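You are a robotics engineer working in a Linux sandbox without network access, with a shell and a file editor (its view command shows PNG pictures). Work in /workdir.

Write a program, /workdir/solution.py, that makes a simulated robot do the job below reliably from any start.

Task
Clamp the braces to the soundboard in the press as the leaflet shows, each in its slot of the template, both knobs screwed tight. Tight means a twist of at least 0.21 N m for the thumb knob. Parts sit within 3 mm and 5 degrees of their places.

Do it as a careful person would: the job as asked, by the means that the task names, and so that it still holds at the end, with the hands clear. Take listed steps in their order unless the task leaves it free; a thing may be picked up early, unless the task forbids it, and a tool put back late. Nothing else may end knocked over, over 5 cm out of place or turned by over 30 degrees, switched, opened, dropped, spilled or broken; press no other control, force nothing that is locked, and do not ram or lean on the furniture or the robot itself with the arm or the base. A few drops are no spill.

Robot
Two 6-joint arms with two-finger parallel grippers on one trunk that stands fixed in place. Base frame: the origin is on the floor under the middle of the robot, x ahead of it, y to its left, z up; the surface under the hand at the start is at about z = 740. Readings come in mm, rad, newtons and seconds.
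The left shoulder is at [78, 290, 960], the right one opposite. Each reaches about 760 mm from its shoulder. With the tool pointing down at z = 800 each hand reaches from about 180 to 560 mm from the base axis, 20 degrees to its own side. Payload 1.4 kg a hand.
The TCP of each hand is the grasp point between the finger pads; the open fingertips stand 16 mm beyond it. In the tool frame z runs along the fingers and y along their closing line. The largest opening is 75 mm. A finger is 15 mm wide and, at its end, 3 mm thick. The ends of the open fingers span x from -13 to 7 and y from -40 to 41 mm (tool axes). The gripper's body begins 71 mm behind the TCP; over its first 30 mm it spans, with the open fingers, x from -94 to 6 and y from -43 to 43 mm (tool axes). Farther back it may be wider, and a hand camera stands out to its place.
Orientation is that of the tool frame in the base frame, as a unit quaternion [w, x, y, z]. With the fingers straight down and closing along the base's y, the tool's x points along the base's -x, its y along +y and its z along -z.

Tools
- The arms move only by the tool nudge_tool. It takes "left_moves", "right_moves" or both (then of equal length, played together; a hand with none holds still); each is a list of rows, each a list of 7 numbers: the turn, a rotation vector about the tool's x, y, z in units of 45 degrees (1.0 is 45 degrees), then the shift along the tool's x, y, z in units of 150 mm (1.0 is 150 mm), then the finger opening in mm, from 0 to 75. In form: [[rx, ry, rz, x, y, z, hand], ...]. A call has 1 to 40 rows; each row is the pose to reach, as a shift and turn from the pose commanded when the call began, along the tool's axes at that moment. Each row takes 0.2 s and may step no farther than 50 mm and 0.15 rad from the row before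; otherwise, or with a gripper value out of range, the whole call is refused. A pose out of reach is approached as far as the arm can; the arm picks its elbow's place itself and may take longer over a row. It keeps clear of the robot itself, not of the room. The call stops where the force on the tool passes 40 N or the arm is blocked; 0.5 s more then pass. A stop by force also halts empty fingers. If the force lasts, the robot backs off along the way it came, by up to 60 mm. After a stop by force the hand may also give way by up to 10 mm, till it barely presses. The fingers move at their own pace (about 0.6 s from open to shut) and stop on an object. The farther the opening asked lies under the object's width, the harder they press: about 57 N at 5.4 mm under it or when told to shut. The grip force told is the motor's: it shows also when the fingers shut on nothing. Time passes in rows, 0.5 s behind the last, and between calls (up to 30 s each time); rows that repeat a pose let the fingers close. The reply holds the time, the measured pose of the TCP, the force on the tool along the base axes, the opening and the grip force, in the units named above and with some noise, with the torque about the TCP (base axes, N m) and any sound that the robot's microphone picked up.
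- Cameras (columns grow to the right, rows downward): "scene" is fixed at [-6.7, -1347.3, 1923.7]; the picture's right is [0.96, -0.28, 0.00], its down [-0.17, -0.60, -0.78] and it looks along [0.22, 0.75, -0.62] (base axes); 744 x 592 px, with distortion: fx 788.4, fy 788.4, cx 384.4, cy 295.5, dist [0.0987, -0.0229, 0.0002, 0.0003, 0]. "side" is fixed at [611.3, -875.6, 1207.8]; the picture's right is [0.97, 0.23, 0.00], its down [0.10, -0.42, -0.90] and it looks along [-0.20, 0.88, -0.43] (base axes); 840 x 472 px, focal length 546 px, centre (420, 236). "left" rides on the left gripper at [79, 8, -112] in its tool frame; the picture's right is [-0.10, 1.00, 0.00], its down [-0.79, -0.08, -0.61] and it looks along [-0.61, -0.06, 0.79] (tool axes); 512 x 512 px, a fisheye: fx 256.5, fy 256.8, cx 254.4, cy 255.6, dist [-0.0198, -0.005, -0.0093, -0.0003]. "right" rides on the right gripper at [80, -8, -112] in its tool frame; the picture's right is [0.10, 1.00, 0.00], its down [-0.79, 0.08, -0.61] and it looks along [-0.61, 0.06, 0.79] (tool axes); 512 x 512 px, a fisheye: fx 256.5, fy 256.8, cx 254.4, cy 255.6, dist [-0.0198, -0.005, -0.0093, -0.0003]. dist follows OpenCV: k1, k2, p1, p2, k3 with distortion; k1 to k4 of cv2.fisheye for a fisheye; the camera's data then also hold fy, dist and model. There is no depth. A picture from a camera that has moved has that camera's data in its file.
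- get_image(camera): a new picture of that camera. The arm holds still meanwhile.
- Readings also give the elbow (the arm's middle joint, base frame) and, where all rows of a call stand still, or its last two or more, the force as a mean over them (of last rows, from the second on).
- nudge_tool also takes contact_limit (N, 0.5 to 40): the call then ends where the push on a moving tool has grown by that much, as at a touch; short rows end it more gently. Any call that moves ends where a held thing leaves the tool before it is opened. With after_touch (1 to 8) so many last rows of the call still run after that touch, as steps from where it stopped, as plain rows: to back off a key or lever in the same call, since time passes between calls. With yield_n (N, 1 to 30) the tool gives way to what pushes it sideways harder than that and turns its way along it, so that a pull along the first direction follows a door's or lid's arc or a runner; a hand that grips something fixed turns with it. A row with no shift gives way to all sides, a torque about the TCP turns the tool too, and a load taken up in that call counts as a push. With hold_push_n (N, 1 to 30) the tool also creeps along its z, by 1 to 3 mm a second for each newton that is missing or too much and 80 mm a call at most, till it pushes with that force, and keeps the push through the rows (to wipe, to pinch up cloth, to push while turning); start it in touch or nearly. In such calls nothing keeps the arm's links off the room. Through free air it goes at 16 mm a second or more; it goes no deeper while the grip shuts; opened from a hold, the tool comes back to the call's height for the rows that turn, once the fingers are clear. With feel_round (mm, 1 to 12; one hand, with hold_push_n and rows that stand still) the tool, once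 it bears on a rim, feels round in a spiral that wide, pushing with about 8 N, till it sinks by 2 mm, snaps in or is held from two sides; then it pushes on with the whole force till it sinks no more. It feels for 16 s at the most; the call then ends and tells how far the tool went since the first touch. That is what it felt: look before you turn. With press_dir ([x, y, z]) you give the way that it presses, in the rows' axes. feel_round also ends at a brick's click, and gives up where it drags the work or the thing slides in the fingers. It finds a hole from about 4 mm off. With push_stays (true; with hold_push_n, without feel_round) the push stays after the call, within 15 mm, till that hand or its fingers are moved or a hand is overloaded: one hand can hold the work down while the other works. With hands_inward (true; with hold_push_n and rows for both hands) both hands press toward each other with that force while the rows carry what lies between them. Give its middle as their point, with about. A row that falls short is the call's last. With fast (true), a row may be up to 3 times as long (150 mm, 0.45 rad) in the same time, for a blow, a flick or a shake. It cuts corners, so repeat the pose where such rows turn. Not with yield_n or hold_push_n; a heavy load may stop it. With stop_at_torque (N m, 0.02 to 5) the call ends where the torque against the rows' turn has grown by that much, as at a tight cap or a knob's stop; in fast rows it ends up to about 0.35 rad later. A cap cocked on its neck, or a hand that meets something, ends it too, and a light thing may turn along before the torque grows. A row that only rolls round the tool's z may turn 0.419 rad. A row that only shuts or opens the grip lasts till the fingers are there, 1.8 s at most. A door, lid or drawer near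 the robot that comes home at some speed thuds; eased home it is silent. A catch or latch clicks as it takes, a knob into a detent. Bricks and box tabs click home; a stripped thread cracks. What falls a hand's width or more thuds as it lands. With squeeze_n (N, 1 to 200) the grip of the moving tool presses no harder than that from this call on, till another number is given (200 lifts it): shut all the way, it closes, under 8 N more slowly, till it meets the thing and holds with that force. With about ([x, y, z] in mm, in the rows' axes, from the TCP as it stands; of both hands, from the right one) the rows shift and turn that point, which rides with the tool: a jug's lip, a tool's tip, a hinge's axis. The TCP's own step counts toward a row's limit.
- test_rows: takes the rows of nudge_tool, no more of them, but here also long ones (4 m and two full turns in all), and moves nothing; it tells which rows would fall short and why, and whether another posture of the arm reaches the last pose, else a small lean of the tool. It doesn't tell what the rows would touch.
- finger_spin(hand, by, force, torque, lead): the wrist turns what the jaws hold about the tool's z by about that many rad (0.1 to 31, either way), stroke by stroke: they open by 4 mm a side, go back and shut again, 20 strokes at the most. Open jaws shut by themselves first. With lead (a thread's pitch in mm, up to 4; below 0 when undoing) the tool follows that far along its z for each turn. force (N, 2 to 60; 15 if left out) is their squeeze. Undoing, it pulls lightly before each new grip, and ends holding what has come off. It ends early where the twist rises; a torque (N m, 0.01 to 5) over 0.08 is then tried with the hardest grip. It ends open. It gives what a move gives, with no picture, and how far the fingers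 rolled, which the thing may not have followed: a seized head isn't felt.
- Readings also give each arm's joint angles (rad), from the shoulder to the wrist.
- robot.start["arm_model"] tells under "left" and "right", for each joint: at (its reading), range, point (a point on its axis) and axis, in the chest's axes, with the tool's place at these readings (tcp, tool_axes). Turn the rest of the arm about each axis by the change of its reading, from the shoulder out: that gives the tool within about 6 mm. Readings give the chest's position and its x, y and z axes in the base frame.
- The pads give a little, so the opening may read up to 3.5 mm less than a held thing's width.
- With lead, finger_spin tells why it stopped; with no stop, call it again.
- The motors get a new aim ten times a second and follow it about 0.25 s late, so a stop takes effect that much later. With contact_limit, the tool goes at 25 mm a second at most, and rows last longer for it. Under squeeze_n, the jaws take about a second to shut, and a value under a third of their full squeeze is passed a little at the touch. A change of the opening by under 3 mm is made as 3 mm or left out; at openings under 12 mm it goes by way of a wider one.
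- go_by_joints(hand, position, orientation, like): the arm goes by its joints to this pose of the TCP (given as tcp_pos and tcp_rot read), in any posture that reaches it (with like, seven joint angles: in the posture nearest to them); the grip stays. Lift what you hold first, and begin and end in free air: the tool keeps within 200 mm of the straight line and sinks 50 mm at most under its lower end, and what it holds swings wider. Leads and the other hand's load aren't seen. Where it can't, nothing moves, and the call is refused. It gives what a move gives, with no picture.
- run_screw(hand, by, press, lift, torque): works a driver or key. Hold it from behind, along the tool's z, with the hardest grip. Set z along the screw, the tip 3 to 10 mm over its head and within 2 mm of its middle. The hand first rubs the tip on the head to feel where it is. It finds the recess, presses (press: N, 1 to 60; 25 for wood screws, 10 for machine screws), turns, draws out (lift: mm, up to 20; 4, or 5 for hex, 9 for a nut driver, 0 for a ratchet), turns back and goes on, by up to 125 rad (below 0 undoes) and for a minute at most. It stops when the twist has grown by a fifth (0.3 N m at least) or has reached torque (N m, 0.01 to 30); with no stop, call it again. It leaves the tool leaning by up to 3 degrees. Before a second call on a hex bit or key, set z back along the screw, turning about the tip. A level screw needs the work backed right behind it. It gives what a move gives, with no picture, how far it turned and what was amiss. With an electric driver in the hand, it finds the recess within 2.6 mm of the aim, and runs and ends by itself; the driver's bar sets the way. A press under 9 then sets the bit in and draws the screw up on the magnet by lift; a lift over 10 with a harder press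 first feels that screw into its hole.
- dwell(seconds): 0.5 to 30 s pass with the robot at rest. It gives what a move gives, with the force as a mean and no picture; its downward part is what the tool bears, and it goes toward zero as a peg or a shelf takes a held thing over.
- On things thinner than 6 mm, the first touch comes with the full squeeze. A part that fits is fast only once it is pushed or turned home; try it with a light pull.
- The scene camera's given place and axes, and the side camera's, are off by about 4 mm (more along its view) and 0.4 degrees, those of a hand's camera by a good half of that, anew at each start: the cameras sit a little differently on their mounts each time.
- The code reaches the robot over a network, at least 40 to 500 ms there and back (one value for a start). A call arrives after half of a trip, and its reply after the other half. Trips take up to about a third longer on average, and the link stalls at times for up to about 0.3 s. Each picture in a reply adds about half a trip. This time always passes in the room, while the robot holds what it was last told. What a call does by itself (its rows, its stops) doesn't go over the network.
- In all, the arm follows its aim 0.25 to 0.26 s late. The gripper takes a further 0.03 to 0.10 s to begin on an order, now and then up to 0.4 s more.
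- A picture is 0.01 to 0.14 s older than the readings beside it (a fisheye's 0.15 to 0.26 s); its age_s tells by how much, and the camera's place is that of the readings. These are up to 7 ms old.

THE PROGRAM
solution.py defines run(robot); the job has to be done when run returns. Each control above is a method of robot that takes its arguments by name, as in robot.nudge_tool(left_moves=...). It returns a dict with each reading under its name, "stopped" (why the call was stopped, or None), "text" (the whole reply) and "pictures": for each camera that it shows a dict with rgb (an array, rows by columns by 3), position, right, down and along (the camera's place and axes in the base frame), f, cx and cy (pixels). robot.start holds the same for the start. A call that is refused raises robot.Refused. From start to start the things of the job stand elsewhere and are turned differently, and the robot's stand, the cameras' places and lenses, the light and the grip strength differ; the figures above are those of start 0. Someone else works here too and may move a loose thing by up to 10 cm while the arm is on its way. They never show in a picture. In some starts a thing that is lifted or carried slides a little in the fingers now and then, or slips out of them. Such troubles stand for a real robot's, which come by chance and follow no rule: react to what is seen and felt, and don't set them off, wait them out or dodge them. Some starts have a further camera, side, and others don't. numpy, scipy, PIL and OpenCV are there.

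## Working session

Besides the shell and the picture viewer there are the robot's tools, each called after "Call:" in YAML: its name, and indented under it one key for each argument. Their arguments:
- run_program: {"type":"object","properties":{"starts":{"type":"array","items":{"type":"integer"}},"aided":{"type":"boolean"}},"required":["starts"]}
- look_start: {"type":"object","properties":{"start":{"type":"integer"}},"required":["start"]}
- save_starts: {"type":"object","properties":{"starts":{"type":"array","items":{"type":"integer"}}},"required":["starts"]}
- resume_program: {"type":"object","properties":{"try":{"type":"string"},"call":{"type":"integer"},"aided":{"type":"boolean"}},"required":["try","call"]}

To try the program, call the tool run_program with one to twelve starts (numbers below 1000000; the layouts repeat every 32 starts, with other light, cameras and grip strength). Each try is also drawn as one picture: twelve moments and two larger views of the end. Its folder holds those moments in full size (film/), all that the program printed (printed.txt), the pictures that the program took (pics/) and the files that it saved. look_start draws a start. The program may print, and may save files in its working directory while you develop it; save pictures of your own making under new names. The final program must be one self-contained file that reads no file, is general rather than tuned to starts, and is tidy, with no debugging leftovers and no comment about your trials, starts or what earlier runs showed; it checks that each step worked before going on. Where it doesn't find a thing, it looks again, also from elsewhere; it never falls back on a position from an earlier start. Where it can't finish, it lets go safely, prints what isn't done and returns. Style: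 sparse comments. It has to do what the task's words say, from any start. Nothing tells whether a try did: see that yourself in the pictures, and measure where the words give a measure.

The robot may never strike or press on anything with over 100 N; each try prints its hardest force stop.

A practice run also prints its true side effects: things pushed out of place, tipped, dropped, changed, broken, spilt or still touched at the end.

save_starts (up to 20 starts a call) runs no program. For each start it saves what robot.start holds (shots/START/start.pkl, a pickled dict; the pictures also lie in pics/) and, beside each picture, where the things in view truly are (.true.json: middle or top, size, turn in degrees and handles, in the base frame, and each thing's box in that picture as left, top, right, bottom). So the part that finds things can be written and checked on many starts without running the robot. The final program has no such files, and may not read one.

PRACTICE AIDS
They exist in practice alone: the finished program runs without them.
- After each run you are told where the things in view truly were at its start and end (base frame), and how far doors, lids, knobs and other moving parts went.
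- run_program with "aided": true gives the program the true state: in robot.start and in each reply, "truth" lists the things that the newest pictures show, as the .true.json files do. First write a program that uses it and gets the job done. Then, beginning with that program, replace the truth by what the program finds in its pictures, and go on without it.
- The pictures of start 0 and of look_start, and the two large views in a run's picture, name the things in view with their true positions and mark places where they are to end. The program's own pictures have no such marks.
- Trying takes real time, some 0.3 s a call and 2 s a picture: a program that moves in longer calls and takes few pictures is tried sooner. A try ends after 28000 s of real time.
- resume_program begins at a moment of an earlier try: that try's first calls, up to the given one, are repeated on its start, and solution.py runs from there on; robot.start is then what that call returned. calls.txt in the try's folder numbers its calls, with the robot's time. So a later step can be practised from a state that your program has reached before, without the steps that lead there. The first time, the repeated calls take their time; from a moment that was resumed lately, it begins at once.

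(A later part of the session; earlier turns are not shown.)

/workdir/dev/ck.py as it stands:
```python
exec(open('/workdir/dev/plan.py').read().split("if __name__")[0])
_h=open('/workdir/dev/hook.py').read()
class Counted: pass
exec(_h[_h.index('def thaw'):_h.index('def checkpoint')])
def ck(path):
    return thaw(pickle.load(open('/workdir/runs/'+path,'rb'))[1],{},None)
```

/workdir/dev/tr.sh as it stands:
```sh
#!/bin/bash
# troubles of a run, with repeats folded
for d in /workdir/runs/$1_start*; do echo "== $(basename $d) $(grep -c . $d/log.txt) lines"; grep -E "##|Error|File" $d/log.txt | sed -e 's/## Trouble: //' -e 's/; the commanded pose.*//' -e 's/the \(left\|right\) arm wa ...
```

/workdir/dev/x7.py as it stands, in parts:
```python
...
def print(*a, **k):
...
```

Call:
run_program:
  starts: [339,341,342,343,345,346,347,348,349,350,351,364]

```text
start 339: the program ran to its end; ended at 1653 s after 825 calls; force stops 0; side effects: none; picture: runs/058_start339/film.png
truly, at the start (base frame, mm): spruce soundboard middle [418.0, 219.0, 765.0], turned 179.0 degrees; orange template middle [449.0, -311.0, 767.0], turned 179.0 degrees; cross brace middle [414.0, -568.0, 748.0], turned 97.0 degrees; cross brace middle [332.0, -526.0, 748.0], turned -155.0 degrees; tail block middle [593.0, -280.0, 748.0], turned -98.0 degrees; fan brace middle [578.0, -555.0, 748.0], turned -46.0 degrees; fan brace middle [499.0, -582.0, 748.0], turned -86.0 degrees; fan brace middle [612.0, -375.0, 748.0], turned 169.0 degrees; clear caul middle [341.0, -57.0, 757.0], turned -92.0 degrees; thumb knob middle [356.0, 142.0, 748.0], turned 128.0 degrees; thumb knob middle [410.0, 408.0, 748.0], turned -104.0 degrees; template rest middle [434.0, -311.0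, 752.0], turned -91.0 degrees; brace holder middle [454.0, -452.0, 743.0], turned -90.0 degrees; soundboard rest middle [403.0, 219.0, 752.0], turned -91.0 degrees; press base middle [535.0, -60.0, 774.0], turned -90.0 degrees
truly, at the end (base frame, mm): spruce soundboard middle [534.0, -60.0, 765.0], turned -90.0 degrees; orange template middle [535.0, -60.0, 770.0], turned -90.0 degrees; cross brace middle [534.0, -50.0, 774.0], turned 180.0 degrees; cross brace middle [535.0, 28.0, 774.0], turned 180.0 degrees; tail block middle [533.0, -159.0, 774.0], turned 0.0 degrees; fan brace middle [500.0, -104.0, 774.0], turned 83.0 degrees; fan brace middle [568.0, -104.0, 774.0], turned -83.0 degrees; fan brace middle [534.0, -104.0, 774.0], turned -90.0 degrees; clear caul middle [534.0, -60.0, 799.0], turned -90.0 degrees; thumb knob middle [535.0, 71.0, 801.0], turned 106.0 degrees; thumb knob middle [535.0, -191.0, 801.0], turned 155.0 degrees; brace holder middle [454.0, -452.0, 743.0], turned -90.0 degrees; template rest middle [434.0, -311.0, 752.0], turned -91.0 degrees; soundboard rest middle [403.0, 219.0, 752.0], turned -91.0 degrees
left: [] real 1395

start 341: the program ran to its end; ended at 1726 s after 776 calls; force stops 0; side effects: none; picture: runs/058_start341/film.png
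truly, at the start (base frame, mm): spruce soundboard middle [413.0, 305.0, 765.0], turned -180.0 degrees; orange template middle [410.0, -269.0, 767.0], turned 180.0 degrees; cross brace middle [338.0, -410.0, 752.0], turned 0.0 degrees; cross brace middle [304.0, -543.0, 748.0], turned -62.0 degrees; tail block middle [369.0, -515.0, 748.0], turned -11.0 degrees; fan brace middle [590.0, -246.0, 748.0], turned -17.0 degrees; fan brace middle [245.0, -291.0, 748.0], turned -51.0 degrees; fan brace middle [406.0, -365.0, 748.0], turned 171.0 degrees; clear caul middle [293.0, -13.0, 757.0], turned -92.0 degrees; thumb knob middle [550.0, 221.0, 748.0], turned -140.0 degrees; thumb knob middle [451.0, 442.0, 748.0], turned 15.0 degrees; soundboard rest middle [398.0, 305.0, 752.0], turned -90.0 degrees; brace holder middle [432.0, -431.0, 743.0], turned -90.0 degrees; template rest middle [395.0, -268.0, 752.0], turned -90.0 degrees
truly, at the end (base frame, mm): spruce soundboard middle [485.0, -10.0, 765.0], turned -90.0 degrees; orange template middle [485.0, -10.0, 770.0], turned -90.0 degrees; cross brace middle [485.0, 0.0, 774.0], turned 0.0 degrees; cross brace middle [485.0, 78.0, 774.0], turned 0.0 degrees; tail block middle [486.0, -111.0, 774.0], turned 0.0 degrees; fan brace middle [450.0, -55.0, 774.0], turned 83.0 degrees; fan brace middle [485.0, -55.0, 774.0], turned -90.0 degrees; fan brace middle [518.0, -55.0, 774.0], turned -83.0 degrees; clear caul middle [485.0, -11.0, 799.0], turned -90.0 degrees; thumb knob middle [485.0, -141.0, 801.0], turned 167.0 degrees; thumb knob middle [485.0, 121.0, 801.0], turned -49.0 degrees; brace holder middle [432.0, -431.0, 743.0], turned -90.0 degrees; soundboard rest middle [399.0, 304.0, 752.0], turned -89.0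 degrees; template rest middle [395.0, -268.0, 752.0], turned -90.0 degrees
left: [] real 1402

start 342: the program ran to its end; ended at 1453 s after 781 calls; force stops 0; side effects: none; picture: runs/058_start342/film.png
truly, at the start (base frame, mm): spruce soundboard middle [469.0, 363.0, 765.0], turned -177.0 degrees; orange template middle [469.0, -213.0, 767.0], turned 180.0 degrees; cross brace middle [360.0, -331.0, 752.0], turned 0.0 degrees; cross brace middle [310.0, -481.0, 748.0], turned -128.0 degrees; tail block middle [286.0, -163.0, 748.0], turned -173.0 degrees; fan brace middle [478.0, -298.0, 748.0], turned -170.0 degrees; fan brace middle [483.0, -463.0, 748.0], turned 29.0 degrees; fan brace middle [705.0, -389.0, 748.0], turned 52.0 degrees; clear caul middle [367.0, 46.0, 757.0], turned -88.0 degrees; thumb knob middle [391.0, 519.0, 748.0], turned -140.0 degrees; thumb knob middle [701.0, 283.0, 748.0], turned -120.0 degrees; press base middle [535.0, 40.0, 774.0], turned -90.0 degrees; soundboard rest middle [454.0, 362.0, 752.0], turned -87.0 degrees; brace holder middle [454.0, -352.0, 743.0], turned -90.0 degrees; template rest middle [454.0, -213.0, 752.0], turned -90.0 degrees
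truly, at the end (base frame, mm): spruce soundboard middle [535.0, 39.0, 765.0], turned -90.0 degrees; orange template middle [536.0, 40.0, 770.0], turned -90.0 degrees; cross brace middle [536.0, 50.0, 774.0], turned 0.0 degrees; cross brace middle [536.0, 128.0, 774.0], turned 180.0 degrees; tail block middle [536.0, -59.0, 774.0], turned 180.0 degrees; fan brace middle [535.0, -4.0, 774.0], turned -90.0 degrees; fan brace middle [569.0, -4.0, 774.0], turned 97.0 degrees; fan brace middle [501.0, -4.0, 774.0], turned 83.0 degrees; clear caul middle [535.0, 40.0, 799.0], turned -90.0 degrees; thumb knob middle [535.0, 171.0, 801.0], turned 151.0 degrees; thumb knob middle [535.0, -91.0, 801.0], turned 170.0 degrees; soundboard rest middle [454.0, 362.0, 752.0], turned -87.0 degrees; brace holder middle [454.0, -352.0, 743.0], turned -90.0 degrees; template rest middle [454.0, -213.0, 752.0], turned -90.0 degrees
left: [] real 1224

start 343: the program ran to its end; ended at 1557 s after 804 calls; force stops 0; side effects: none; picture: runs/058_start343/film.png
truly, at the start (base frame, mm): spruce soundboard middle [380.0, 308.0, 765.0], turned 178.0 degrees; orange template middle [419.0, -212.0, 767.0], turned -179.0 degrees; cross brace middle [504.0, -458.0, 748.0], turned -83.0 degrees; cross brace middle [588.0, -469.0, 748.0], turned 40.0 degrees; tail block middle [350.0, -301.0, 748.0], turned 6.0 degrees; fan brace middle [417.0, -331.0, 752.0], turned 0.0 degrees; fan brace middle [352.0, -459.0, 748.0], turned -107.0 degrees; fan brace middle [575.0, -331.0, 748.0], turned 119.0 degrees; clear caul middle [313.0, 28.0, 757.0], turned -89.0 degrees; thumb knob middle [335.0, 475.0, 748.0], turned 36.0 degrees; thumb knob middle [440.0, 480.0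, 748.0], turned 124.0 degrees; template rest middle [404.0, -212.0, 752.0], turned -89.0 degrees; brace holder middle [404.0, -352.0, 743.0], turned -90.0 degrees; press base middle [485.0, 40.0, 774.0], turned -90.0 degrees; soundboard rest middle [365.0, 309.0, 752.0], turned -92.0 degrees
truly, at the end (base frame, mm): spruce soundboard middle [485.0, 39.0, 765.0], turned -90.0 degrees; orange template middle [485.0, 40.0, 770.0], turned -90.0 degrees; cross brace middle [485.0, 128.0, 774.0], turned 180.0 degrees; cross brace middle [484.0, 50.0, 774.0], turned 0.0 degrees; tail block middle [483.0, -59.0, 774.0], turned 0.0 degrees; fan brace middle [484.0, -5.0, 774.0], turned 90.0 degrees; fan brace middle [518.0, -5.0, 774.0], turned -83.0 degrees; fan brace middle [450.0, -5.0, 774.0], turned -97.0 degrees; clear caul middle [485.0, 40.0, 799.0], turned -90.0 degrees; thumb knob middle [485.0, 171.0, 801.0], turned -62.0 degrees; thumb knob middle [485.0, -91.0, 801.0], turned 45.0 degrees; brace holder middle [404.0, -352.0, 743.0], turned -90.0 degrees; soundboard rest middle [365.0, 309.0, 752.0], turned -92.0 degrees; template rest middle [404.0, -212.0, 752.0], turned -89.0 degrees
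left: [] real 1308

start 345: the program ran to its end; ended at 1542 s after 835 calls; force stops 0; side effects: none; picture: runs/058_start345/film.png
truly, at the start (base frame, mm): spruce soundboard middle [401.0, 191.0, 765.0], turned 170.0 degrees; orange template middle [460.0, -369.0, 767.0], turned 180.0 degrees; cross brace middle [307.0, -328.0, 748.0], turned 149.0 degrees; cross brace middle [668.0, -577.0, 748.0], turned 80.0 degrees; tail block middle [474.0, -575.0, 748.0], turned 136.0 degrees; fan brace middle [425.0, -644.0, 748.0], turned 49.0 degrees; fan brace middle [637.0, -337.0, 748.0], turned 77.0 degrees; fan brace middle [388.0, -450.0, 748.0], turned 11.0 degrees; clear caul middle [374.0, -119.0, 757.0], turned -91.0 degrees; thumb knob middle [284.0, -118.0, 748.0], turned 97.0 degrees; thumb knob middle [574.0, 346.0, 748.0], turned -125.0 degrees; soundboard rest middle [386.0, 193.0, 752.0], turned -100.0 degrees; brace holder middle [454.0, -502.0, 743.0], turned -90.0 degrees; template rest middle [445.0, -368.0, 752.0], turned -90.0 degrees; press base middle [535.0, -110.0, 774.0], turned -90.0 degrees
truly, at the end (base frame, mm): spruce soundboard middle [534.0, -110.0, 765.0], turned -90.0 degrees; orange template middle [535.0, -110.0, 770.0], turned -90.0 degrees; cross brace middle [534.0, -22.0, 774.0], turned 180.0 degrees; cross brace middle [534.0, -100.0, 774.0], turned -180.0 degrees; tail block middle [535.0, -209.0, 774.0], turned 180.0 degrees; fan brace middle [534.0, -154.0, 774.0], turned -90.0 degrees; fan brace middle [501.0, -154.0, 774.0], turned 83.0 degrees; fan brace middle [568.0, -154.0, 774.0], turned 97.0 degrees; clear caul middle [534.0, -110.0, 799.0], turned 90.0 degrees; thumb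 knob middle [535.0, 21.0, 801.0], turned 105.0 degrees; thumb knob middle [534.0, -241.0, 801.0], turned 3.0 degrees; brace holder middle [454.0, -502.0, 743.0], turned -90.0 degrees; template rest middle [445.0, -368.0, 752.0], turned -90.0 degrees; soundboard rest middle [381.0, 194.0, 752.0], turned -100.0 degrees
left: [] real 1273

start 346: the program ran to its end; ended at 1811 s after 859 calls; force stops 0; side effects: none; picture: runs/058_start346/film.png
truly, at the start (base frame, mm): spruce soundboard middle [362.0, 170.0, 765.0], turned 175.0 degrees; orange template middle [410.0, -369.0, 767.0], turned 180.0 degrees; cross brace middle [290.0, -454.0, 748.0], turned 179.0 degrees; cross brace middle [420.0, -610.0, 748.0], turned 163.0 degrees; tail block middle [254.0, -603.0, 748.0], turned 48.0 degrees; fan brace middle [344.0, -603.0, 748.0], turned 82.0 degrees; fan brace middle [639.0, -536.0, 748.0], turned -29.0 degrees; fan brace middle [667.0, -442.0, 748.0], turned -149.0 degrees; clear caul middle [283.0, -126.0, 757.0], turned -89.0 degrees; thumb knob middle [414.0, 264.0, 748.0], turned -117.0 degrees; thumb knob middle [402.0, 324.0, 748.0], turned -150.0 degrees; template rest middle [395.0, -368.0, 752.0], turned -90.0 degrees; brace holder middle [404.0, -502.0, 743.0], turned -90.0 degrees; soundboard rest middle [347.0, 171.0, 752.0], turned -95.0 degrees; press base middle [485.0, -110.0, 774.0], turned -90.0 degrees
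truly, at the end (base frame, mm): spruce soundboard middle [485.0, -111.0, 765.0], turned -90.0 degrees; orange template middle [485.0, -110.0, 770.0], turned -90.0 degrees; cross brace middle [484.0, -99.0, 774.0], turned 180.0 degrees; cross brace middle [485.0, -22.0, 774.0], turned 180.0 degrees; tail block middle [484.0, -209.0, 774.0], turned 180.0 degrees; fan brace middle [519.0, -154.0, 774.0], turned 97.0 degrees; fan brace middle [484.0, -154.0, 774.0], turned 90.0 degrees; fan brace middle [450.0, -155.0, 774.0], turned -97.0 degrees; clear caul middle [484.0, -110.0, 799.0], turned -90.0 degrees; thumb knob middle [485.0, -241.0, 801.0], turned 160.0 degrees; thumb knob middle [485.0, 21.0, 801.0], turned 148.0 degrees; brace holder middle [404.0, -502.0, 743.0], turned -90.0 degrees; template rest middle [395.0, -368.0, 752.0], turned -90.0 degrees; soundboard rest middle [347.0, 172.0, 752.0], turned -95.0 degrees
left: [] real 1399

start 347: the program ran to its end; ended at 1634 s after 771 calls; force stops 0; side effects: none; picture: runs/058_start347/film.png
truly, at the start (base frame, mm): spruce soundboard middle [419.0, 333.0, 765.0], turned -178.0 degrees; orange template middle [437.0, -217.0, 767.0], turned 179.0 degrees; cross brace middle [364.0, -512.0, 748.0], turned -161.0 degrees; cross brace middle [476.0, -303.0, 748.0], turned -2.0 degrees; tail block middle [676.0, -286.0, 748.0], turned 167.0 degrees; fan brace middle [286.0, -175.0, 748.0], turned 33.0 degrees; fan brace middle [464.0, -440.0, 748.0], turned -144.0 degrees; fan brace middle [310.0, -267.0, 748.0], turned 95.0 degrees; clear caul middle [300.0, 27.0, 757.0], turned -93.0 degrees; thumb knob middle [511.0, 444.0, 748.0], turned -76.0 degrees; thumb knob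 middle [439.0, 486.0, 748.0], turned -94.0 degrees; template rest middle [422.0, -216.0, 752.0], turned -91.0 degrees; press base middle [485.0, 40.0, 774.0], turned -90.0 degrees; brace holder middle [404.0, -352.0, 743.0], turned -90.0 degrees; soundboard rest middle [404.0, 333.0, 752.0], turned -88.0 degrees
truly, at the end (base frame, mm): spruce soundboard middle [484.0, 40.0, 765.0], turned -90.0 degrees; orange template middle [485.0, 40.0, 770.0], turned -90.0 degrees; cross brace middle [484.0, 50.0, 774.0], turned -180.0 degrees; cross brace middle [484.0, 128.0, 774.0], turned -180.0 degrees; tail block middle [484.0, -59.0, 774.0], turned 180.0 degrees; fan brace middle [450.0, -4.0, 774.0], turned 83.0 degrees; fan brace middle [518.0, -4.0, 774.0], turned -83.0 degrees; fan brace middle [484.0, -4.0, 774.0], turned 90.0 degrees; clear caul middle [484.0, 40.0, 799.0], turned -90.0 degrees; thumb knob middle [484.0, -91.0, 801.0], turned -156.0 degrees; thumb knob middle [484.0, 171.0, 801.0], turned -152.0 degrees; brace holder middle [404.0, -352.0, 743.0], turned -90.0 degrees; soundboard rest middle [404.0, 333.0, 752.0], turned -87.0 degrees; template rest middle [422.0, -216.0, 752.0], turned -91.0 degrees
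left: [] real 1339

start 348: the program ran to its end; ended at 1438 s after 816 calls; force stops 0; side effects: none; picture: runs/058_start348/film.png
truly, at the start (base frame, mm): spruce soundboard middle [432.0, 231.0, 765.0], turned 178.0 degrees; orange template middle [410.0, -318.0, 767.0], turned -180.0 degrees; cross brace middle [334.0, -587.0, 748.0], turned 111.0 degrees; cross brace middle [227.0, -542.0, 748.0], turned -100.0 degrees; tail block middle [542.0, -355.0, 748.0], turned -150.0 degrees; fan brace middle [438.0, -390.0, 748.0], turned 178.0 degrees; fan brace middle [589.0, -531.0, 748.0], turned 71.0 degrees; fan brace middle [471.0, -579.0, 748.0], turned -19.0 degrees; clear caul middle [317.0, -79.0, 757.0], turned -91.0 degrees; thumb knob middle [310.0, 381.0, 748.0], turned -27.0 degrees; thumb knob middle [487.0, 409.0, 748.0], turned -46.0 degrees; brace holder middle [404.0, -452.0, 743.0], turned -90.0 degrees; press base middle [485.0, -60.0, 774.0], turned -90.0 degrees; template rest middle [395.0, -318.0, 752.0], turned -90.0 degrees; soundboard rest middle [417.0, 232.0, 752.0], turned -92.0 degrees
truly, at the end (base frame, mm): spruce soundboard middle [484.0, -59.0, 765.0], turned -90.0 degrees; orange template middle [484.0, -59.0, 770.0], turned -90.0 degrees; cross brace middle [484.0, -49.0, 774.0], turned 180.0 degrees; cross brace middle [484.0, 28.0, 774.0], turned 0.0 degrees; tail block middle [483.0, -159.0, 774.0], turned -180.0 degrees; fan brace middle [518.0, -104.0, 774.0], turned 97.0 degrees; fan brace middle [450.0, -104.0, 774.0], turned 82.0 degrees; fan brace middle [484.0, -104.0, 774.0], turned 90.0 degrees; clear caul middle [484.0, -60.0, 799.0], turned -90.0 degrees; thumb knob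 middle [484.0, 71.0, 801.0], turned -133.0 degrees; thumb knob middle [484.0, -191.0, 801.0], turned -151.0 degrees; brace holder middle [404.0, -452.0, 743.0], turned -90.0 degrees; template rest middle [395.0, -318.0, 752.0], turned -90.0 degrees; soundboard rest middle [417.0, 232.0, 752.0], turned -92.0 degrees
left: [] real 1219

start 349: the program ran to its end; ended at 1875 s after 884 calls; force stops 0; side effects: none; picture: runs/058_start349/film.png
truly, at the start (base frame, mm): spruce soundboard middle [402.0, 378.0, 765.0], turned 177.0 degrees; orange template middle [458.0, -165.0, 767.0], turned 179.0 degrees; cross brace middle [663.0, -366.0, 748.0], turned -118.0 degrees; cross brace middle [674.0, -265.0, 748.0], turned 130.0 degrees; tail block middle [531.0, -323.0, 752.0], turned -4.0 degrees; fan brace middle [445.0, -275.0, 752.0], turned -4.0 degrees; fan brace middle [295.0, -123.0, 748.0], turned 26.0 degrees; fan brace middle [443.0, -385.0, 748.0], turned 141.0 degrees; clear caul middle [352.0, 99.0, 757.0], turned -93.0 degrees; thumb knob middle [422.0, 576.0, 748.0], turned -137.0 degrees; thumb knob middle [389.0, 464.0, 748.0], turned 145.0 degrees; soundboard rest middle [387.0, 379.0, 752.0], turned -93.0 degrees; brace holder middle [430.0, -295.0, 743.0], turned -94.0 degrees; press base middle [535.0, 90.0, 774.0], turned -90.0 degrees; template rest middle [443.0, -164.0, 752.0], turned -91.0 degrees
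truly, at the end (base frame, mm): spruce soundboard middle [533.0, 90.0, 765.0], turned -91.0 degrees; orange template middle [534.0, 89.0, 770.0], turned -91.0 degrees; cross brace middle [533.0, 99.0, 774.0], turned 179.0 degrees; cross brace middle [534.0, 176.0, 774.0], turned 180.0 degrees; tail block middle [532.0, -11.0, 774.0], turned -1.0 degrees; fan brace middle [499.0, 45.0, 774.0], turned -98.0 degrees; fan brace middle [567.0, 43.0, 774.0], turned 96.0 degrees; fan brace middle [533.0, 43.0, 774.0], turned -91.0 degrees; clear caul middle [534.0, 89.0, 799.0], turned 90.0 degrees; thumb knob middle [535.0, 220.0, 801.0], turned 140.0 degrees; thumb knob middle [532.0, -42.0, 801.0], turned -29.0 degrees; soundboard rest middle [387.0, 379.0, 752.0], turned -94.0 degrees; brace holder middle [430.0, -295.0, 743.0], turned -94.0 degrees; template rest middle [443.0, -164.0, 752.0], turned -91.0 degrees
left: [] real 1544

start 350: the program ran to its end; ended at 1880 s after 980 calls; force stops 0; side effects: none; picture: runs/058_start350/film.png
truly, at the start (base frame, mm): spruce soundboard middle [414.0, 291.0, 765.0], turned 178.0 degrees; orange template middle [477.0, -272.0, 767.0], turned -177.0 degrees; cross brace middle [746.0, -471.0, 748.0], turned 154.0 degrees; cross brace middle [547.0, -535.0, 748.0], turned 30.0 degrees; tail block middle [287.0, -292.0, 748.0], turned -31.0 degrees; fan brace middle [442.0, -529.0, 748.0], turned 73.0 degrees; fan brace middle [297.0, -518.0, 748.0], turned 82.0 degrees; fan brace middle [686.0, -346.0, 748.0], turned 123.0 degrees; clear caul middle [335.0, -12.0, 757.0], turned -91.0 degrees; thumb knob middle [620.0, 190.0, 748.0], turned -5.0 degrees; thumb knob middle [463.0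, 508.0, 748.0], turned 45.0 degrees; template rest middle [462.0, -273.0, 752.0], turned -87.0 degrees; brace holder middle [454.0, -402.0, 743.0], turned -90.0 degrees; soundboard rest middle [399.0, 292.0, 752.0], turned -92.0 degrees; press base middle [535.0, -10.0, 774.0], turned -90.0 degrees
truly, at the end (base frame, mm): spruce soundboard middle [534.0, -11.0, 765.0], turned -90.0 degrees; orange template middle [536.0, -10.0, 770.0], turned -90.0 degrees; cross brace middle [535.0, 1.0, 774.0], turned -179.0 degrees; cross brace middle [534.0, 79.0, 774.0], turned 0.0 degrees; tail block middle [536.0, -109.0, 774.0], turned -180.0 degrees; fan brace middle [535.0, -54.0, 774.0], turned 90.0 degrees; fan brace middle [569.0, -55.0, 774.0], turned 97.0 degrees; fan brace middle [501.0, -54.0, 774.0], turned 83.0 degrees; clear caul middle [535.0, -11.0, 799.0], turned -90.0 degrees; thumb knob middle [535.0, -141.0, 801.0], turned -67.0 degrees; thumb knob middle [534.0, 121.0, 801.0], turned -22.0 degrees; brace holder middle [454.0, -402.0, 743.0], turned -90.0 degrees; soundboard rest middle [400.0, 292.0, 752.0], turned -93.0 degrees; template rest middle [462.0, -273.0, 752.0], turned -87.0 degrees
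left: [] real 1676

start 351: the program ran to its end; ended at 1533 s after 837 calls; force stops 0; side effects: none; picture: runs/058_start351/film.png
truly, at the start (base frame, mm): spruce soundboard middle [432.0, 383.0, 765.0], turned 172.0 degrees; orange template middle [460.0, -168.0, 767.0], turned -180.0 degrees; cross brace middle [695.0, -205.0, 748.0], turned -40.0 degrees; cross brace middle [306.0, -228.0, 748.0], turned -14.0 degrees; tail block middle [649.0, -371.0, 748.0], turned 106.0 degrees; fan brace middle [343.0, -408.0, 748.0], turned 68.0 degrees; fan brace middle [281.0, -161.0, 748.0], turned -79.0 degrees; fan brace middle [484.0, -411.0, 748.0], turned -28.0 degrees; clear caul middle [349.0, 81.0, 757.0], turned -89.0 degrees; thumb knob middle [670.0, 312.0, 748.0], turned -128.0 degrees; thumb knob middle [438.0, 565.0, 748.0], turned 73.0 degrees; brace holder middle [454.0, -302.0, 743.0], turned -90.0 degrees; press base middle [535.0, 90.0, 774.0], turned -90.0 degrees; soundboard rest middle [417.0, 385.0, 752.0], turned -98.0 degrees; template rest middle [445.0, -168.0, 752.0], turned -90.0 degrees
truly, at the end (base frame, mm): spruce soundboard middle [535.0, 90.0, 765.0], turned -90.0 degrees; orange template middle [535.0, 90.0, 770.0], turned -90.0 degrees; cross brace middle [535.0, 100.0, 774.0], turned 0.0 degrees; cross brace middle [535.0, 178.0, 774.0], turned 180.0 degrees; tail block middle [534.0, -10.0, 774.0], turned 180.0 degrees; fan brace middle [501.0, 45.0, 774.0], turned -97.0 degrees; fan brace middle [535.0, 45.0, 774.0], turned 90.0 degrees; fan brace middle [569.0, 44.0, 774.0], turned -83.0 degrees; clear caul middle [535.0, 90.0, 799.0], turned -90.0 degrees; thumb knob middle [535.0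, -41.0, 801.0], turned 179.0 degrees; thumb knob middle [535.0, 221.0, 801.0], turned -2.0 degrees; soundboard rest middle [418.0, 385.0, 752.0], turned -98.0 degrees; brace holder middle [454.0, -302.0, 743.0], turned -90.0 degrees; template rest middle [445.0, -168.0, 752.0], turned -90.0 degrees
left: [] real 1279

start 364: the program ran to its end; ended at 1435 s after 797 calls; force stops 0; side effects: none; picture: runs/058_start364/film.png
truly, at the start (base frame, mm): spruce soundboard middle [395.0, 212.0, 765.0], turned 179.0 degrees; orange template middle [410.0, -319.0, 767.0], turned 180.0 degrees; cross brace middle [287.0, -243.0, 748.0], turned -5.0 degrees; cross brace middle [707.0, -438.0, 748.0], turned 103.0 degrees; tail block middle [509.0, -562.0, 748.0], turned -68.0 degrees; fan brace middle [416.0, -530.0, 748.0], turned 152.0 degrees; fan brace middle [261.0, -361.0, 748.0], turned -104.0 degrees; fan brace middle [561.0, -409.0, 748.0], turned -24.0 degrees; clear caul middle [314.0, -55.0, 757.0], turned -93.0 degrees; thumb knob middle [477.0, 412.0, 748.0], turned 31.0 degrees; thumb knob middle [543.0, 199.0, 748.0], turned 21.0 degrees; template rest middle [395.0, -318.0, 752.0], turned -90.0 degrees; soundboard rest middle [380.0, 212.0, 752.0], turned -91.0 degrees; brace holder middle [404.0, -452.0, 743.0], turned -90.0 degrees; press base middle [485.0, -60.0, 774.0], turned -90.0 degrees
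truly, at the end (base frame, mm): spruce soundboard middle [484.0, -60.0, 765.0], turned -90.0 degrees; orange template middle [485.0, -60.0, 770.0], turned -90.0 degrees; cross brace middle [484.0, -50.0, 774.0], turned 0.0 degrees; cross brace middle [484.0, 28.0, 774.0], turned 0.0 degrees; tail block middle [484.0, -160.0, 774.0], turned 0.0 degrees; fan brace middle [484.0, -106.0, 774.0], turned -90.0 degrees; fan brace middle [518.0, -106.0, 774.0], turned -83.0 degrees; fan brace middle [450.0, -105.0, 774.0], turned 83.0 degrees; clear caul middle [484.0, -60.0, 799.0], turned -90.0 degrees; thumb knob middle [484.0, 71.0, 801.0], turned -41.0 degrees; thumb knob middle [484.0, -191.0, 801.0], turned -33.0 degrees; brace holder middle [404.0, -452.0, 743.0], turned -90.0 degrees; template rest middle [395.0, -318.0, 752.0], turned -90.0 degrees; soundboard rest middle [380.0, 212.0, 752.0], turned -90.0 degrees
left: [] real 1221
```

```bash
cd /workdir; dev/tr.sh 058; for d in runs/058_start*; do echo $(basename $d) $(grep stroke $d/log.txt | awk '{for(i=1;i<=NF;i++) if($i=="most" && $(i+1)>0.3) printf "%s ", $(i+1)}'); done; ls runs/058_start339
```

```text
== 058_start339 190 lines
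  [1653s c825 p145] ## left: [] real 1395
== 058_start341 192 lines
  [1726s c776 p152] ## left: [] real 1402
== 058_start342 187 lines
  [1453s c781 p143] ## left: [] real 1224
== 058_start343 189 lines
  [1557s c804 p149] ## left: [] real 1308
== 058_start345 191 lines
  [137s c81 p22] stopped in row 6 (left hand): the held thing left the tool
  [1542s c835 p146] ## left: [] real 1273
== 058_start346 199 lines
  [109s c55 p17] the press is not where it was
  [176s c79 p19] stopped in row 7 (right hand): the held thing left the tool
  [227s c98 p23] the press is not where it was
  [1811s c859 p156] ## left: [] real 1399
== 058_start347 191 lines
  [1634s c771 p151] ## left: [] real 1339
== 058_start348 192 lines
  [1112s c656 p145] the fingers missed the knob
  [1438s c816 p150] ## left: [] real 1219
== 058_start349 205 lines
  [938s c474 p129] stopped in row 12 (left hand): the held thing left the tool
  [1744s c818 p154] stopped in row 6 (right hand): the held thing left the tool
  [1875s c884 p159] ## left: [] real 1544
== 058_start350 248 lines
  [695s c366 p97] the cross brace does not go in
  [1880s c980 p189] ## left: [] real 1676
== 058_start351 197 lines
  [1533s c837 p149] ## left: [] real 1279
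== 058_start364 195 lines
  [713s c445 p125] the knob is not where it was
  [1434s c797 p152] ## left: [] real 1221
058_start339 0.36 0.34 0.33
058_start341 0.36 0.38 0.38
058_start342 0.34 0.36 0.35
058_start343 0.38 0.43 0.35
058_start345 0.41 0.36 0.42
058_start346 0.36 0.39 0.49
058_start347 0.35 0.33 0.41
058_start348 0.40 0.37 0.34
058_start349 0.40 0.37 0.40
058_start350 0.32 0.39 0.39 0.39
058_start351 0.48 0.34 0.42
058_start364 0.37 0.33 0.36
calls.txt
ck_1.pkl
ck_10.pkl
ck_11.pkl
ck_12.pkl
ck_13.pkl
ck_14.pkl
ck_15.pkl
ck_16.pkl
ck_17.pkl
ck_2.pkl
ck_3.pkl
ck_4.pkl
ck_5.pkl
ck_6.pkl
ck_7.pkl
ck_8.pkl
ck_9.pkl
film
film.png
log.txt
pics
printed.txt
rec.pkl
solution.py
```

View /workdir/runs/058_start350/film.png

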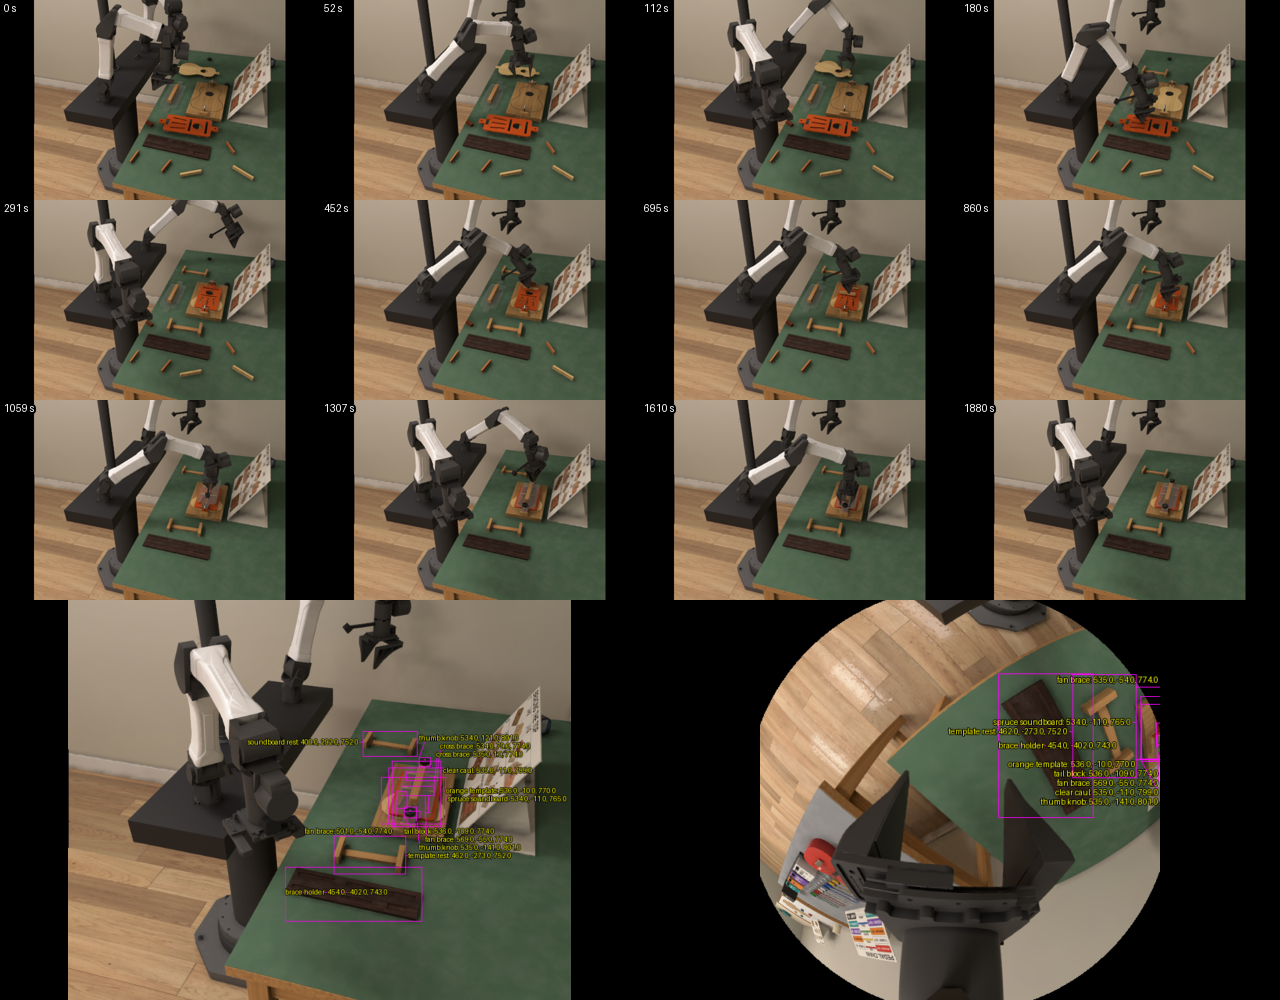

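```bash
cd /workdir; head -40 runs/058_start346/log.txt | cut -c1-220; echo ....; grep -n -B12 -A14 "c818" runs/058_start349/log.txt | cut -c1-200; echo ....; grep -n -B8 -A8 "missed the knob" runs/058_start348/log.txt | cut -c1-200
```

```text
[64s c35 p11] done finding the press real 37
[83s c43 p14] done finding the plates real 47
[103s c53 p16] took @396,129 lean 0 soundboard right tilt 35 [ 39.39 -37.48  -1.99] span 30.3 width 31.4 calls 10
[109s c55 p17] ## Trouble: the press is not where it was
[133s c64 p17] put [  0.     0.    -0.1  365.96 169.42 764.  ]
[142s c67 p18] again soundboard [  0.01  -0.    -0.09 366.63 170.63 764.41] []
[176s c79 p19] ## Trouble: the right arm was stopped: stopped in row 7 (right hand): the held thing left the tool; the commanded pose is now the measured one
[192s c85 p20] again soundboard [  0.01  -0.    -0.1  368.36 170.7  764.52] []
[221s c96 p22] took @395,130 lean 0 soundboard right tilt 35 [ 36.11 -36.92  -1.99] span 30.6 width 31.4 calls 10
[227s c98 p23] ## Trouble: the press is not where it was
[246s c106 p23] put [  0.01  -0.    -0.1  368.36 170.7  764.52]
[255s c109 p24] again soundboard [  0.    -0.01  -0.09 370.24 170.98 764.56] []
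[276s c120 p26] took @402,132 lean 0 soundboard left tilt 40 [ 36.11 -36.92  -1.75] span 30.6 width 30.7 calls 11
[290s c128 p26] put [  0.     0.     0.25 336.1  172.27 764.  ]
[308s c137 p28] took @431,167 lean 0 soundboard left tilt 30 [ 84.82 -32.57  -2.27] span 55.5 width 55.4 calls 9
[318s c141 p29]    mend 2 [-0.17 -0.01 -0.19  0.    0.    0.  ]
[320s c143 p30]    mend 1 [ 0.5   0.25 -0.05  0.04  0.    0.  ]
[320s c144 p31]    keys [-0.93 -0.13  2.76 -0.93  0.5   3.59] shares [0.8, 0.8, 0.61, 0.42, 0.88]
[322s c146 p32]    keys [-0.42  0.3  -5.17 -0.41  0.71 -3.92] shares [0.83, 0.83, 0.83, 0.83, 0.91]
[326s c148 p33]    keys [-0.62 -1.06 24.66 -0.62 -0.4  24.69] shares [0.81, 0.81, 0.81, 0.61, 0.93]
[334s c150 p34]    keys [-0.78 -1.03 24.75 -0.76 -0.55 28.33] shares [0.81, 0.81, 0.81, 0.8, 0.92]
[342s c152 p35]    keys [-1.42 -1.09 24.67 -1.38 -0.37 28.89] shares [0.83, 0.82, 0.82, 0.62, 0.92]
[352s c154 p36]    keys [-0.94 -0.66 20.65 -0.93 -0.13 23.01] shares [0.81, 0.8, 0.8, 0.61, 0.91]
[360s c156 p37]    keys [-0.6  -0.52 19.31 -0.54 -0.59 24.69] shares [0.8, 0.8, 0.8, 0.81, 0.93]
[368s c158 p38]    keys [ 0.34 -0.58 20.43  0.41 -0.63 26.68] shares [0.78, 0.78, 0.79, 0.79, 0.68, 0.49, 0.79, 0.8, 0.25, 0.26, 0.34, 0.29, 0.21, 0.23, 0.22, 0.27, 0.8, 0.85, 0.91]
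[376s c160 p39]    keys [-0.41 -0.8  16.04 -0.36  0.17 20.78] shares [0.79, 0.79, 0.8, 0.8, 0.77, 0.45, 0.79, 0.37, 0.25, 0.23, 0.33, 0.36, 0.2, 0.22, 0.25, 0.37, 0.79, 0.8, 0.86]
[387s c166 p40] proud soundboard 1.0 [0.76, 0.93, 0.38, 0.36, 0.22] []
[387s c166 p40] done the soundboard real 217
[410s c177 p42] took @386,-342 lean 0 template right tilt 5 [-25.    32.7    0.43] span 55.8 width 54.4 calls 10
[417s c180 p43]    mend 1 [-0.19 -0.04 -0.41 -0.04  0.07  0.  ]
[417s c181 p44]    keys [ 1.01 -0.84  4.2   1.02 -1.2   5.93] shares [0.91, 0.91, 0.45, 0.41, 0.95]
[420s c183 p45]    keys [ 0.04  0.74 -7.48  0.07  0.63 -3.71] shares [0.9, 0.9, 0.9, 0.9, 0.95]
[423s c185 p46]    keys [ 0.53 -0.62 19.78  0.53 -0.61 19.17] shares [0.92, 0.92, 0.92, 0.92, 1.0]
[435s c191 p47] proud template 1.0 [0.9, 0.93, 0.26, 0.25, 0.24] []
[435s c191 p47] done the template real 247
[492s c226 p62] scan [ 269. -463.] ['cros16@283,-457 0.88', 'cros16@412,-616 0.83', 'fan 16@336,-608 0.82', 'tail16@245,-606 0.71']
[492s c226 p62] scan [ 402. -450.] ['fan 16@633,-549 0.81', 'fan 16@662,-454 0.55']
[492s c226 p62] scan [ 449. -421.] ['fan 16@634,-549 0.86', 'fan 16@662,-454 0.83']
[492s c226 p62] scan [ 262. -260.] []
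[492s c226 p62] scan [ 418. -260.] []
....
183-[1527s c732 p154]    stroke right 35 89 -31 most 0.00 idle 0.15 calls 4
184-[1546s c739 p154]    stroke right 35 89 -31 most 0.00 idle 0.15 calls 4
185-[1562s c745 p154]    stroke right 35 89 -31 most 0.03 idle 0.15 calls 4
186-[1580s c752 p154]    stroke right 35 89 -31 most 0.00 idle 0.15 calls 4
187-[1600s c759 p154]    stroke right 35 89 -31 most 0.01 idle 0.15 calls 4
188-[1618s c766 p154]    stroke right 35 89 -31 most 0.01 idle 0.16 calls 4
189-[1634s c772 p154]    stroke right 35 89 -31 most 0.00 idle 0.15 calls 4
190-[1652s c779 p154]    stroke right 35 89 -31 most 0.02 idle 0.16 calls 4
191-[1670s c786 p154]    stroke right 35 89 -31 most 0.03 idle 0.16 calls 4
192-[1688s c793 p154]    stroke right 35 89 -31 most 0.00 idle 0.16 calls 4
193-[1706s c800 p154]    stroke right 35 89 -31 most 0.00 idle 0.15 calls 4
194-[1737s c814 p154]    stroke right 35 89 -31 most 0.01 idle 0.14 calls 11
195:[1744s c818 p154] ## Trouble: the right arm was stopped: stopped in row 6 (right hand): the held thing left the tool; the commanded pose is now the measured one
196-[1753s c823 p155] press [532.37  95.02] 90.4 [0.99] []
197-[1787s c840 p156]    stroke right 35 89 -31 most 0.01 idle 0.11 calls 11
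198-[1815s c853 p156]    stroke right 35 89 -31 most 0.00 idle 0.11 calls 11
199-[1832s c863 p156]    stroke right 35 89 -31 most 0.37 idle 0.11 calls 7
200-[1838s c867 p157] proud knob 0.2 [0.99, 0.78] []
201-[1838s c867 p157] done tightening the right knob real 1517
202-[1862s c878 p158]    stroke left 10 81 -99 most 0.40 idle 0.06 calls 5
203-[1868s c881 p159] proud knob 0.4 [0.98, 0.71] []
204-[1868s c881 p159] done rechecking the left knob real 1541
205-[1875s c884 p159] ## left: [] real 1544
....
164-[968s c583 p143]    stroke left 10 62 -118 most 0.00 idle 0.05 calls 6
165-[988s c592 p143]    stroke left 10 62 -118 most 0.00 idle 0.05 calls 6
166-[1007s c600 p143]    stroke left 10 62 -118 most 0.00 idle 0.05 calls 6
167-[1042s c619 p143]    stroke left 10 62 -118 most 0.05 idle 0.05 calls 16
168-[1076s c637 p143]    stroke left 10 62 -118 most 0.02 idle 0.05 calls 16
169-[1090s c646 p143]    stroke left 10 62 -118 most 0.40 idle 0.05 calls 6
170-[1095s c649 p144] proud knob 0.6 [0.87, 0.71] []
171-[1095s c649 p144] done tightening the left knob real 880
172:[1112s c656 p145] ## Trouble: the fingers missed the knob
173-[1121s c662 p146] press [481.92 -52.03] 90.8 [0.95] []
174-[1145s c673 p147]    stroke right 10 105 -75 most 0.00 idle 0.07 calls 6
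175-[1163s c681 p147]    stroke right 10 105 -75 most 0.00 idle 0.07 calls 6
176-[1181s c689 p147]    stroke right 10 105 -75 most 0.00 idle 0.07 calls 6
177-[1200s c697 p147]    stroke right 10 105 -75 most 0.02 idle 0.07 calls 6
178-[1218s c705 p147]    stroke right 10 105 -75 most 0.00 idle 0.07 calls 6
179-[1237s c713 p147]    stroke right 10 105 -75 most 0.07 idle 0.07 calls 6
180-[1255s c721 p147]    stroke right 10 105 -75 most 0.00 idle 0.07 calls 6
```

```bash
cd /workdir; cat dev/st.py; cat dev/t296.py; ls dev
```

```text
exec(open('/workdir/dev/ck.py').read())
_l=open('/workdir/dev/load.py').read(); exec(_l[_l.index('def load'):])
import re,ast
def cases(runs):
    out=[]
    for d in sorted(sum([glob.glob(f'/workdir/runs/{r}_start*') for r in runs],[])):
        run=d.split('/')[-1]; R=pickle.load(open(d+'/rec.pkl','rb')); L=open(d+'/log.txt').read().split('\n'); done=0; seen=[]
        for k,l in enumerate(L):
            done+='] done ' in l
            m=re.search(r"c(\d+) p(\d+)\] STRAY '(.*)' (\[.*?\]) (\[.*\]) TRUTH",l)
            if m:
                p=int(m[2]); name=m[3]; point=np.array(ast.literal_eval(m[4]))
                def tr(i): return [t for t in R['pics'][i]['truth'] or [] if t['name']==name]
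                T={tuple(np.round(t['centre'])):t for i in range(p-2,min(p+2,len(R['pics']))) for t in tr(i) if not (abs(t['centre'][2]-774)<1 and t['tilt']<3)}
                out.append(dict(run=run,p=p,name=name,point=point,found=ast.literal_eval(m[5]),truth=list(T.values()),done=done,call=int(m[1])))
    return out
def targets(runs):
    seen=set(); out=[]; cache={}
    for c in cases(runs):
        R=cache.setdefault(c['run'],None) or pickle.load(open(f"/workdir/runs/{c['run']}/rec.pkl",'rb')); cache[c['run']]=R
        for t in R['pics'][c['p']]['truth'] or []:
            P=np.array(t['centre']); key=(c['run'],tuple(np.round(P/6)))
            if t['name']==c['name'] and not (t['tilt']<2 and abs(P[2]-748)<1) and not (abs(P[2]-774)<1 and t['tilt']%180<3) and key not in seen and np.linalg.norm(P[:2]-c['point'][:2])<175:
                seen.add(key); out.append(dict(c,P=P,tilt=t['tilt'],hit=any(np.linalg.norm(np.array(f[1])-P)<14 for f in c['found'])))
    return out
exec(open('/workdir/dev/st.py').read())
run=sys.argv[1]; a,b_=int(sys.argv[2]),int(sys.argv[3])
R=pickle.load(open(f'/workdir/runs/{run}/rec.pkl','rb'))
for h,t,q,aim,w,F,Tq,c,T in R['calls']:
    if a<=c<=b_: print(c,h,round(t,1),'q',(q/DEG).round(1),'aim-q',((aim-q)/DEG).round(1),'w',round(w,1),'F',np.round(F,0),'tip',apply(T,(2,0,14)).round(1),'y',T[:3,1].round(2),'z',T[:3,2].round(2))
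armdata.pkl
caulset.py
checkset.py
ck.py
d.py
det.py
dett.py
drops.py
e.py
ex1.py
ex2.py
ex3.py
ex4.py
explore_base.py
gt.py
heldset.py
hook.py
ins.py
kin.py
knobbase.py
lay.py
load.py
masks75.pkl
matview.py
mount.pkl
parts_ba.pkl
pfit.py
plan.py
plot.py
press_ba.pkl
rakeplan.py
reach.py
src_before_knobs
st.py
stray2.py
strayev.py
strays.py
sub.py
t286.py
t286b.py
t292.py
t296.py
t296b.py
t308.py
thold.py
tm2.py
tm3.py
tmount.py
topview.py
tr.sh
tscan.py
vis.py
x1.py
x10.py
x11.py
x13.py
x14.py
x15.py
x16.py
x2.py
x3.py
x4.py
x5.py
x6.py
x7.py
x8.py
x9.py
```

```bash
cd /workdir; ls runs/058_start346/pics | head -30; python - <<'E'
import cv2,glob,numpy as np
fs=sorted(glob.glob('runs/058_start346/pics/*.png'))
print(len(fs))
fs=[f for f in fs]
ims=[cv2.imread(fs[i]) for i in (15,16,17,22,23,24)]
print([fs[i] for i in (15,16,17,22,23,24)])
cv2.imwrite('v1.png',np.vstack([np.hstack(ims[:3]),np.hstack(ims[3:])]))
E
cat dev/ck.py; sed -n '/def load/,$p' dev/load.py
```

```text
000_left.json
000_left.png
000_right.json
000_right.png
000_scene.json
000_scene.png
000_side.json
000_side.png
009_left.json
009_left.png
012_left.json
012_left.png
015_left.json
015_left.png
018_left.json
018_left.png
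020_left.json
020_left.png
024_left.json
024_left.png
028_right.json
028_right.png
032_right.json
032_right.png
034_right.json
034_right.png
040_right.json
040_right.png
042_right.json
042_right.png
161
['runs/058_start346/pics/045_right.png', 'runs/058_start346/pics/047_right.png', 'runs/058_start346/pics/051_left.png', 'runs/058_start346/pics/086_left.png', 'runs/058_start346/pics/091_right.png', 'runs/058_start346/pics/110_left.png']
exec(open('/workdir/dev/plan.py').read().split("if __name__")[0])
_h=open('/workdir/dev/hook.py').read()
class Counted: pass
exec(_h[_h.index('def thaw'):_h.index('def checkpoint')])
def ck(path):
    return thaw(pickle.load(open('/workdir/runs/'+path,'rb'))[1],{},None)
def load(run):
    R=pickle.load(open(f'/workdir/runs/{run}/rec.pkl','rb'))
    files=[f for f in sorted(glob.glob(f'/workdir/runs/{run}/pics/*.png'),key=lambda f:int(os.path.basename(f).split('_')[0])) if not os.path.basename(f).startswith('000') and ('left' in f or 'right' in f)]
    def get(i):
        m=R['pics'][i]
        f=files[i-len(R['pics'])]
        pic=Picture(dict(rgb=cv2.imread(f)[...,::-1],f=m['f'][0],fy=m['f'][1],cx=m['c'][0],cy=m['c'][1],dist=m['k']),m.get('gains',1.0))
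        pic.T,pic.cov,pic.q,pic.hand,pic.meta=m['T'],m['cov'],m['q'],m['hand'],m
        return pic.without(pic.shadow(finger_lumps(m['width'])+BODY,inv(m['mount']),2))
    return R,get
def truth(start):
    out={}
    for f in glob.glob(f'/workdir/shots/{start%32}/pics/*.true.json'):
        d=json.load(open(f))
        for t in (d['things'] if isinstance(d,dict) and 'things' in d else d):
            out[json.dumps({k:v for k,v in t.items() if 'box' not in k},sort_keys=True)]=t
    return list(out.values())
def crop(pic,items,uv,half=40,k=3,gain=1.5,label='',mask=False):
    im=draw(pic,items,k,gain,mask); im=np.pad(im,((half*k,half*k),(half*k,half*k),(0,0)))
    x,y=(np.clip(511-np.round(uv),0,511)*k).astype(int); im=im[y:y+2*half*k,x:x+2*half*k].copy()
    cv2.putText(im,label,(2,12),0,.42,(255,255,0),1)
    return im
def shapes_by_len():
    return {len(s.edges.P):s for s in [PRESS,BOARD,TEMPLATE,CAUL,KNOB,*LYING.values(),*UPRIGHT.values()]}
def shown(get,i,k=2,only=None,gain=1.4):
    pic=get(i); S=shapes_by_len()
    return draw(pic,[(S[f['E']].edges.coloured((0,0,0)),f['C']) for f in pic.meta['fits'] if f['E'] in S and (only is None or S[f['E']] in only)],k,gain,label=str(i))
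def calls(R,a,b,X=None):
    for c in R['calls']:
        if a<=c[7]<=b:
            T=c[8] if X is None else inv(X)@c[8]
            print(c[7],f'{c[1]:.1f}',apply(T,[2,0,14]).round(1),f'w{c[4]:.1f}','F',np.array(c[5]),'M',np.array(c[6]),'lag',((c[3]-c[2])/DEG).round(1))
def held_view(run,ids,half=60,k=4,both=False):
    R,get=load(run); S=shapes_by_len(); out=[]
    for i in ids:
        pic=get(i); F=pic.meta['fits']
        items=[(S[f['E']].edges.coloured((0,0,0)),f['C']) for f in F if f["E"] in S]
        out.append(crop(pic,items if both else items[:1],pic.lens(F[0]['C'][None,:3,3])[0],half,k,1.4,f'{run[4:]} {i}'))
    return out
def over_view(run,ids,half=70,k=3):
    R,get=load(run); S=shapes_by_len(); out=[]
    for i in ids:
        pic=get(i); F=pic.meta['fits']; H=[f for f in F if f['E'] in S and S[f['E']] in SMALL]
        items=[(S[H[0]['E']].edges.coloured((0,0,0)),H[0]['C'])] if H else []
        items+=[(TEMPLATE.edges,f['C']) for f in F if f['E'] not in S and f['E']>200]
        out.append(crop(pic,items,pic.lens((H or F)[0]['C'][None,:3,3])[0],half,k,1.4,f'{run[4:]} {i}'))
    return out
```

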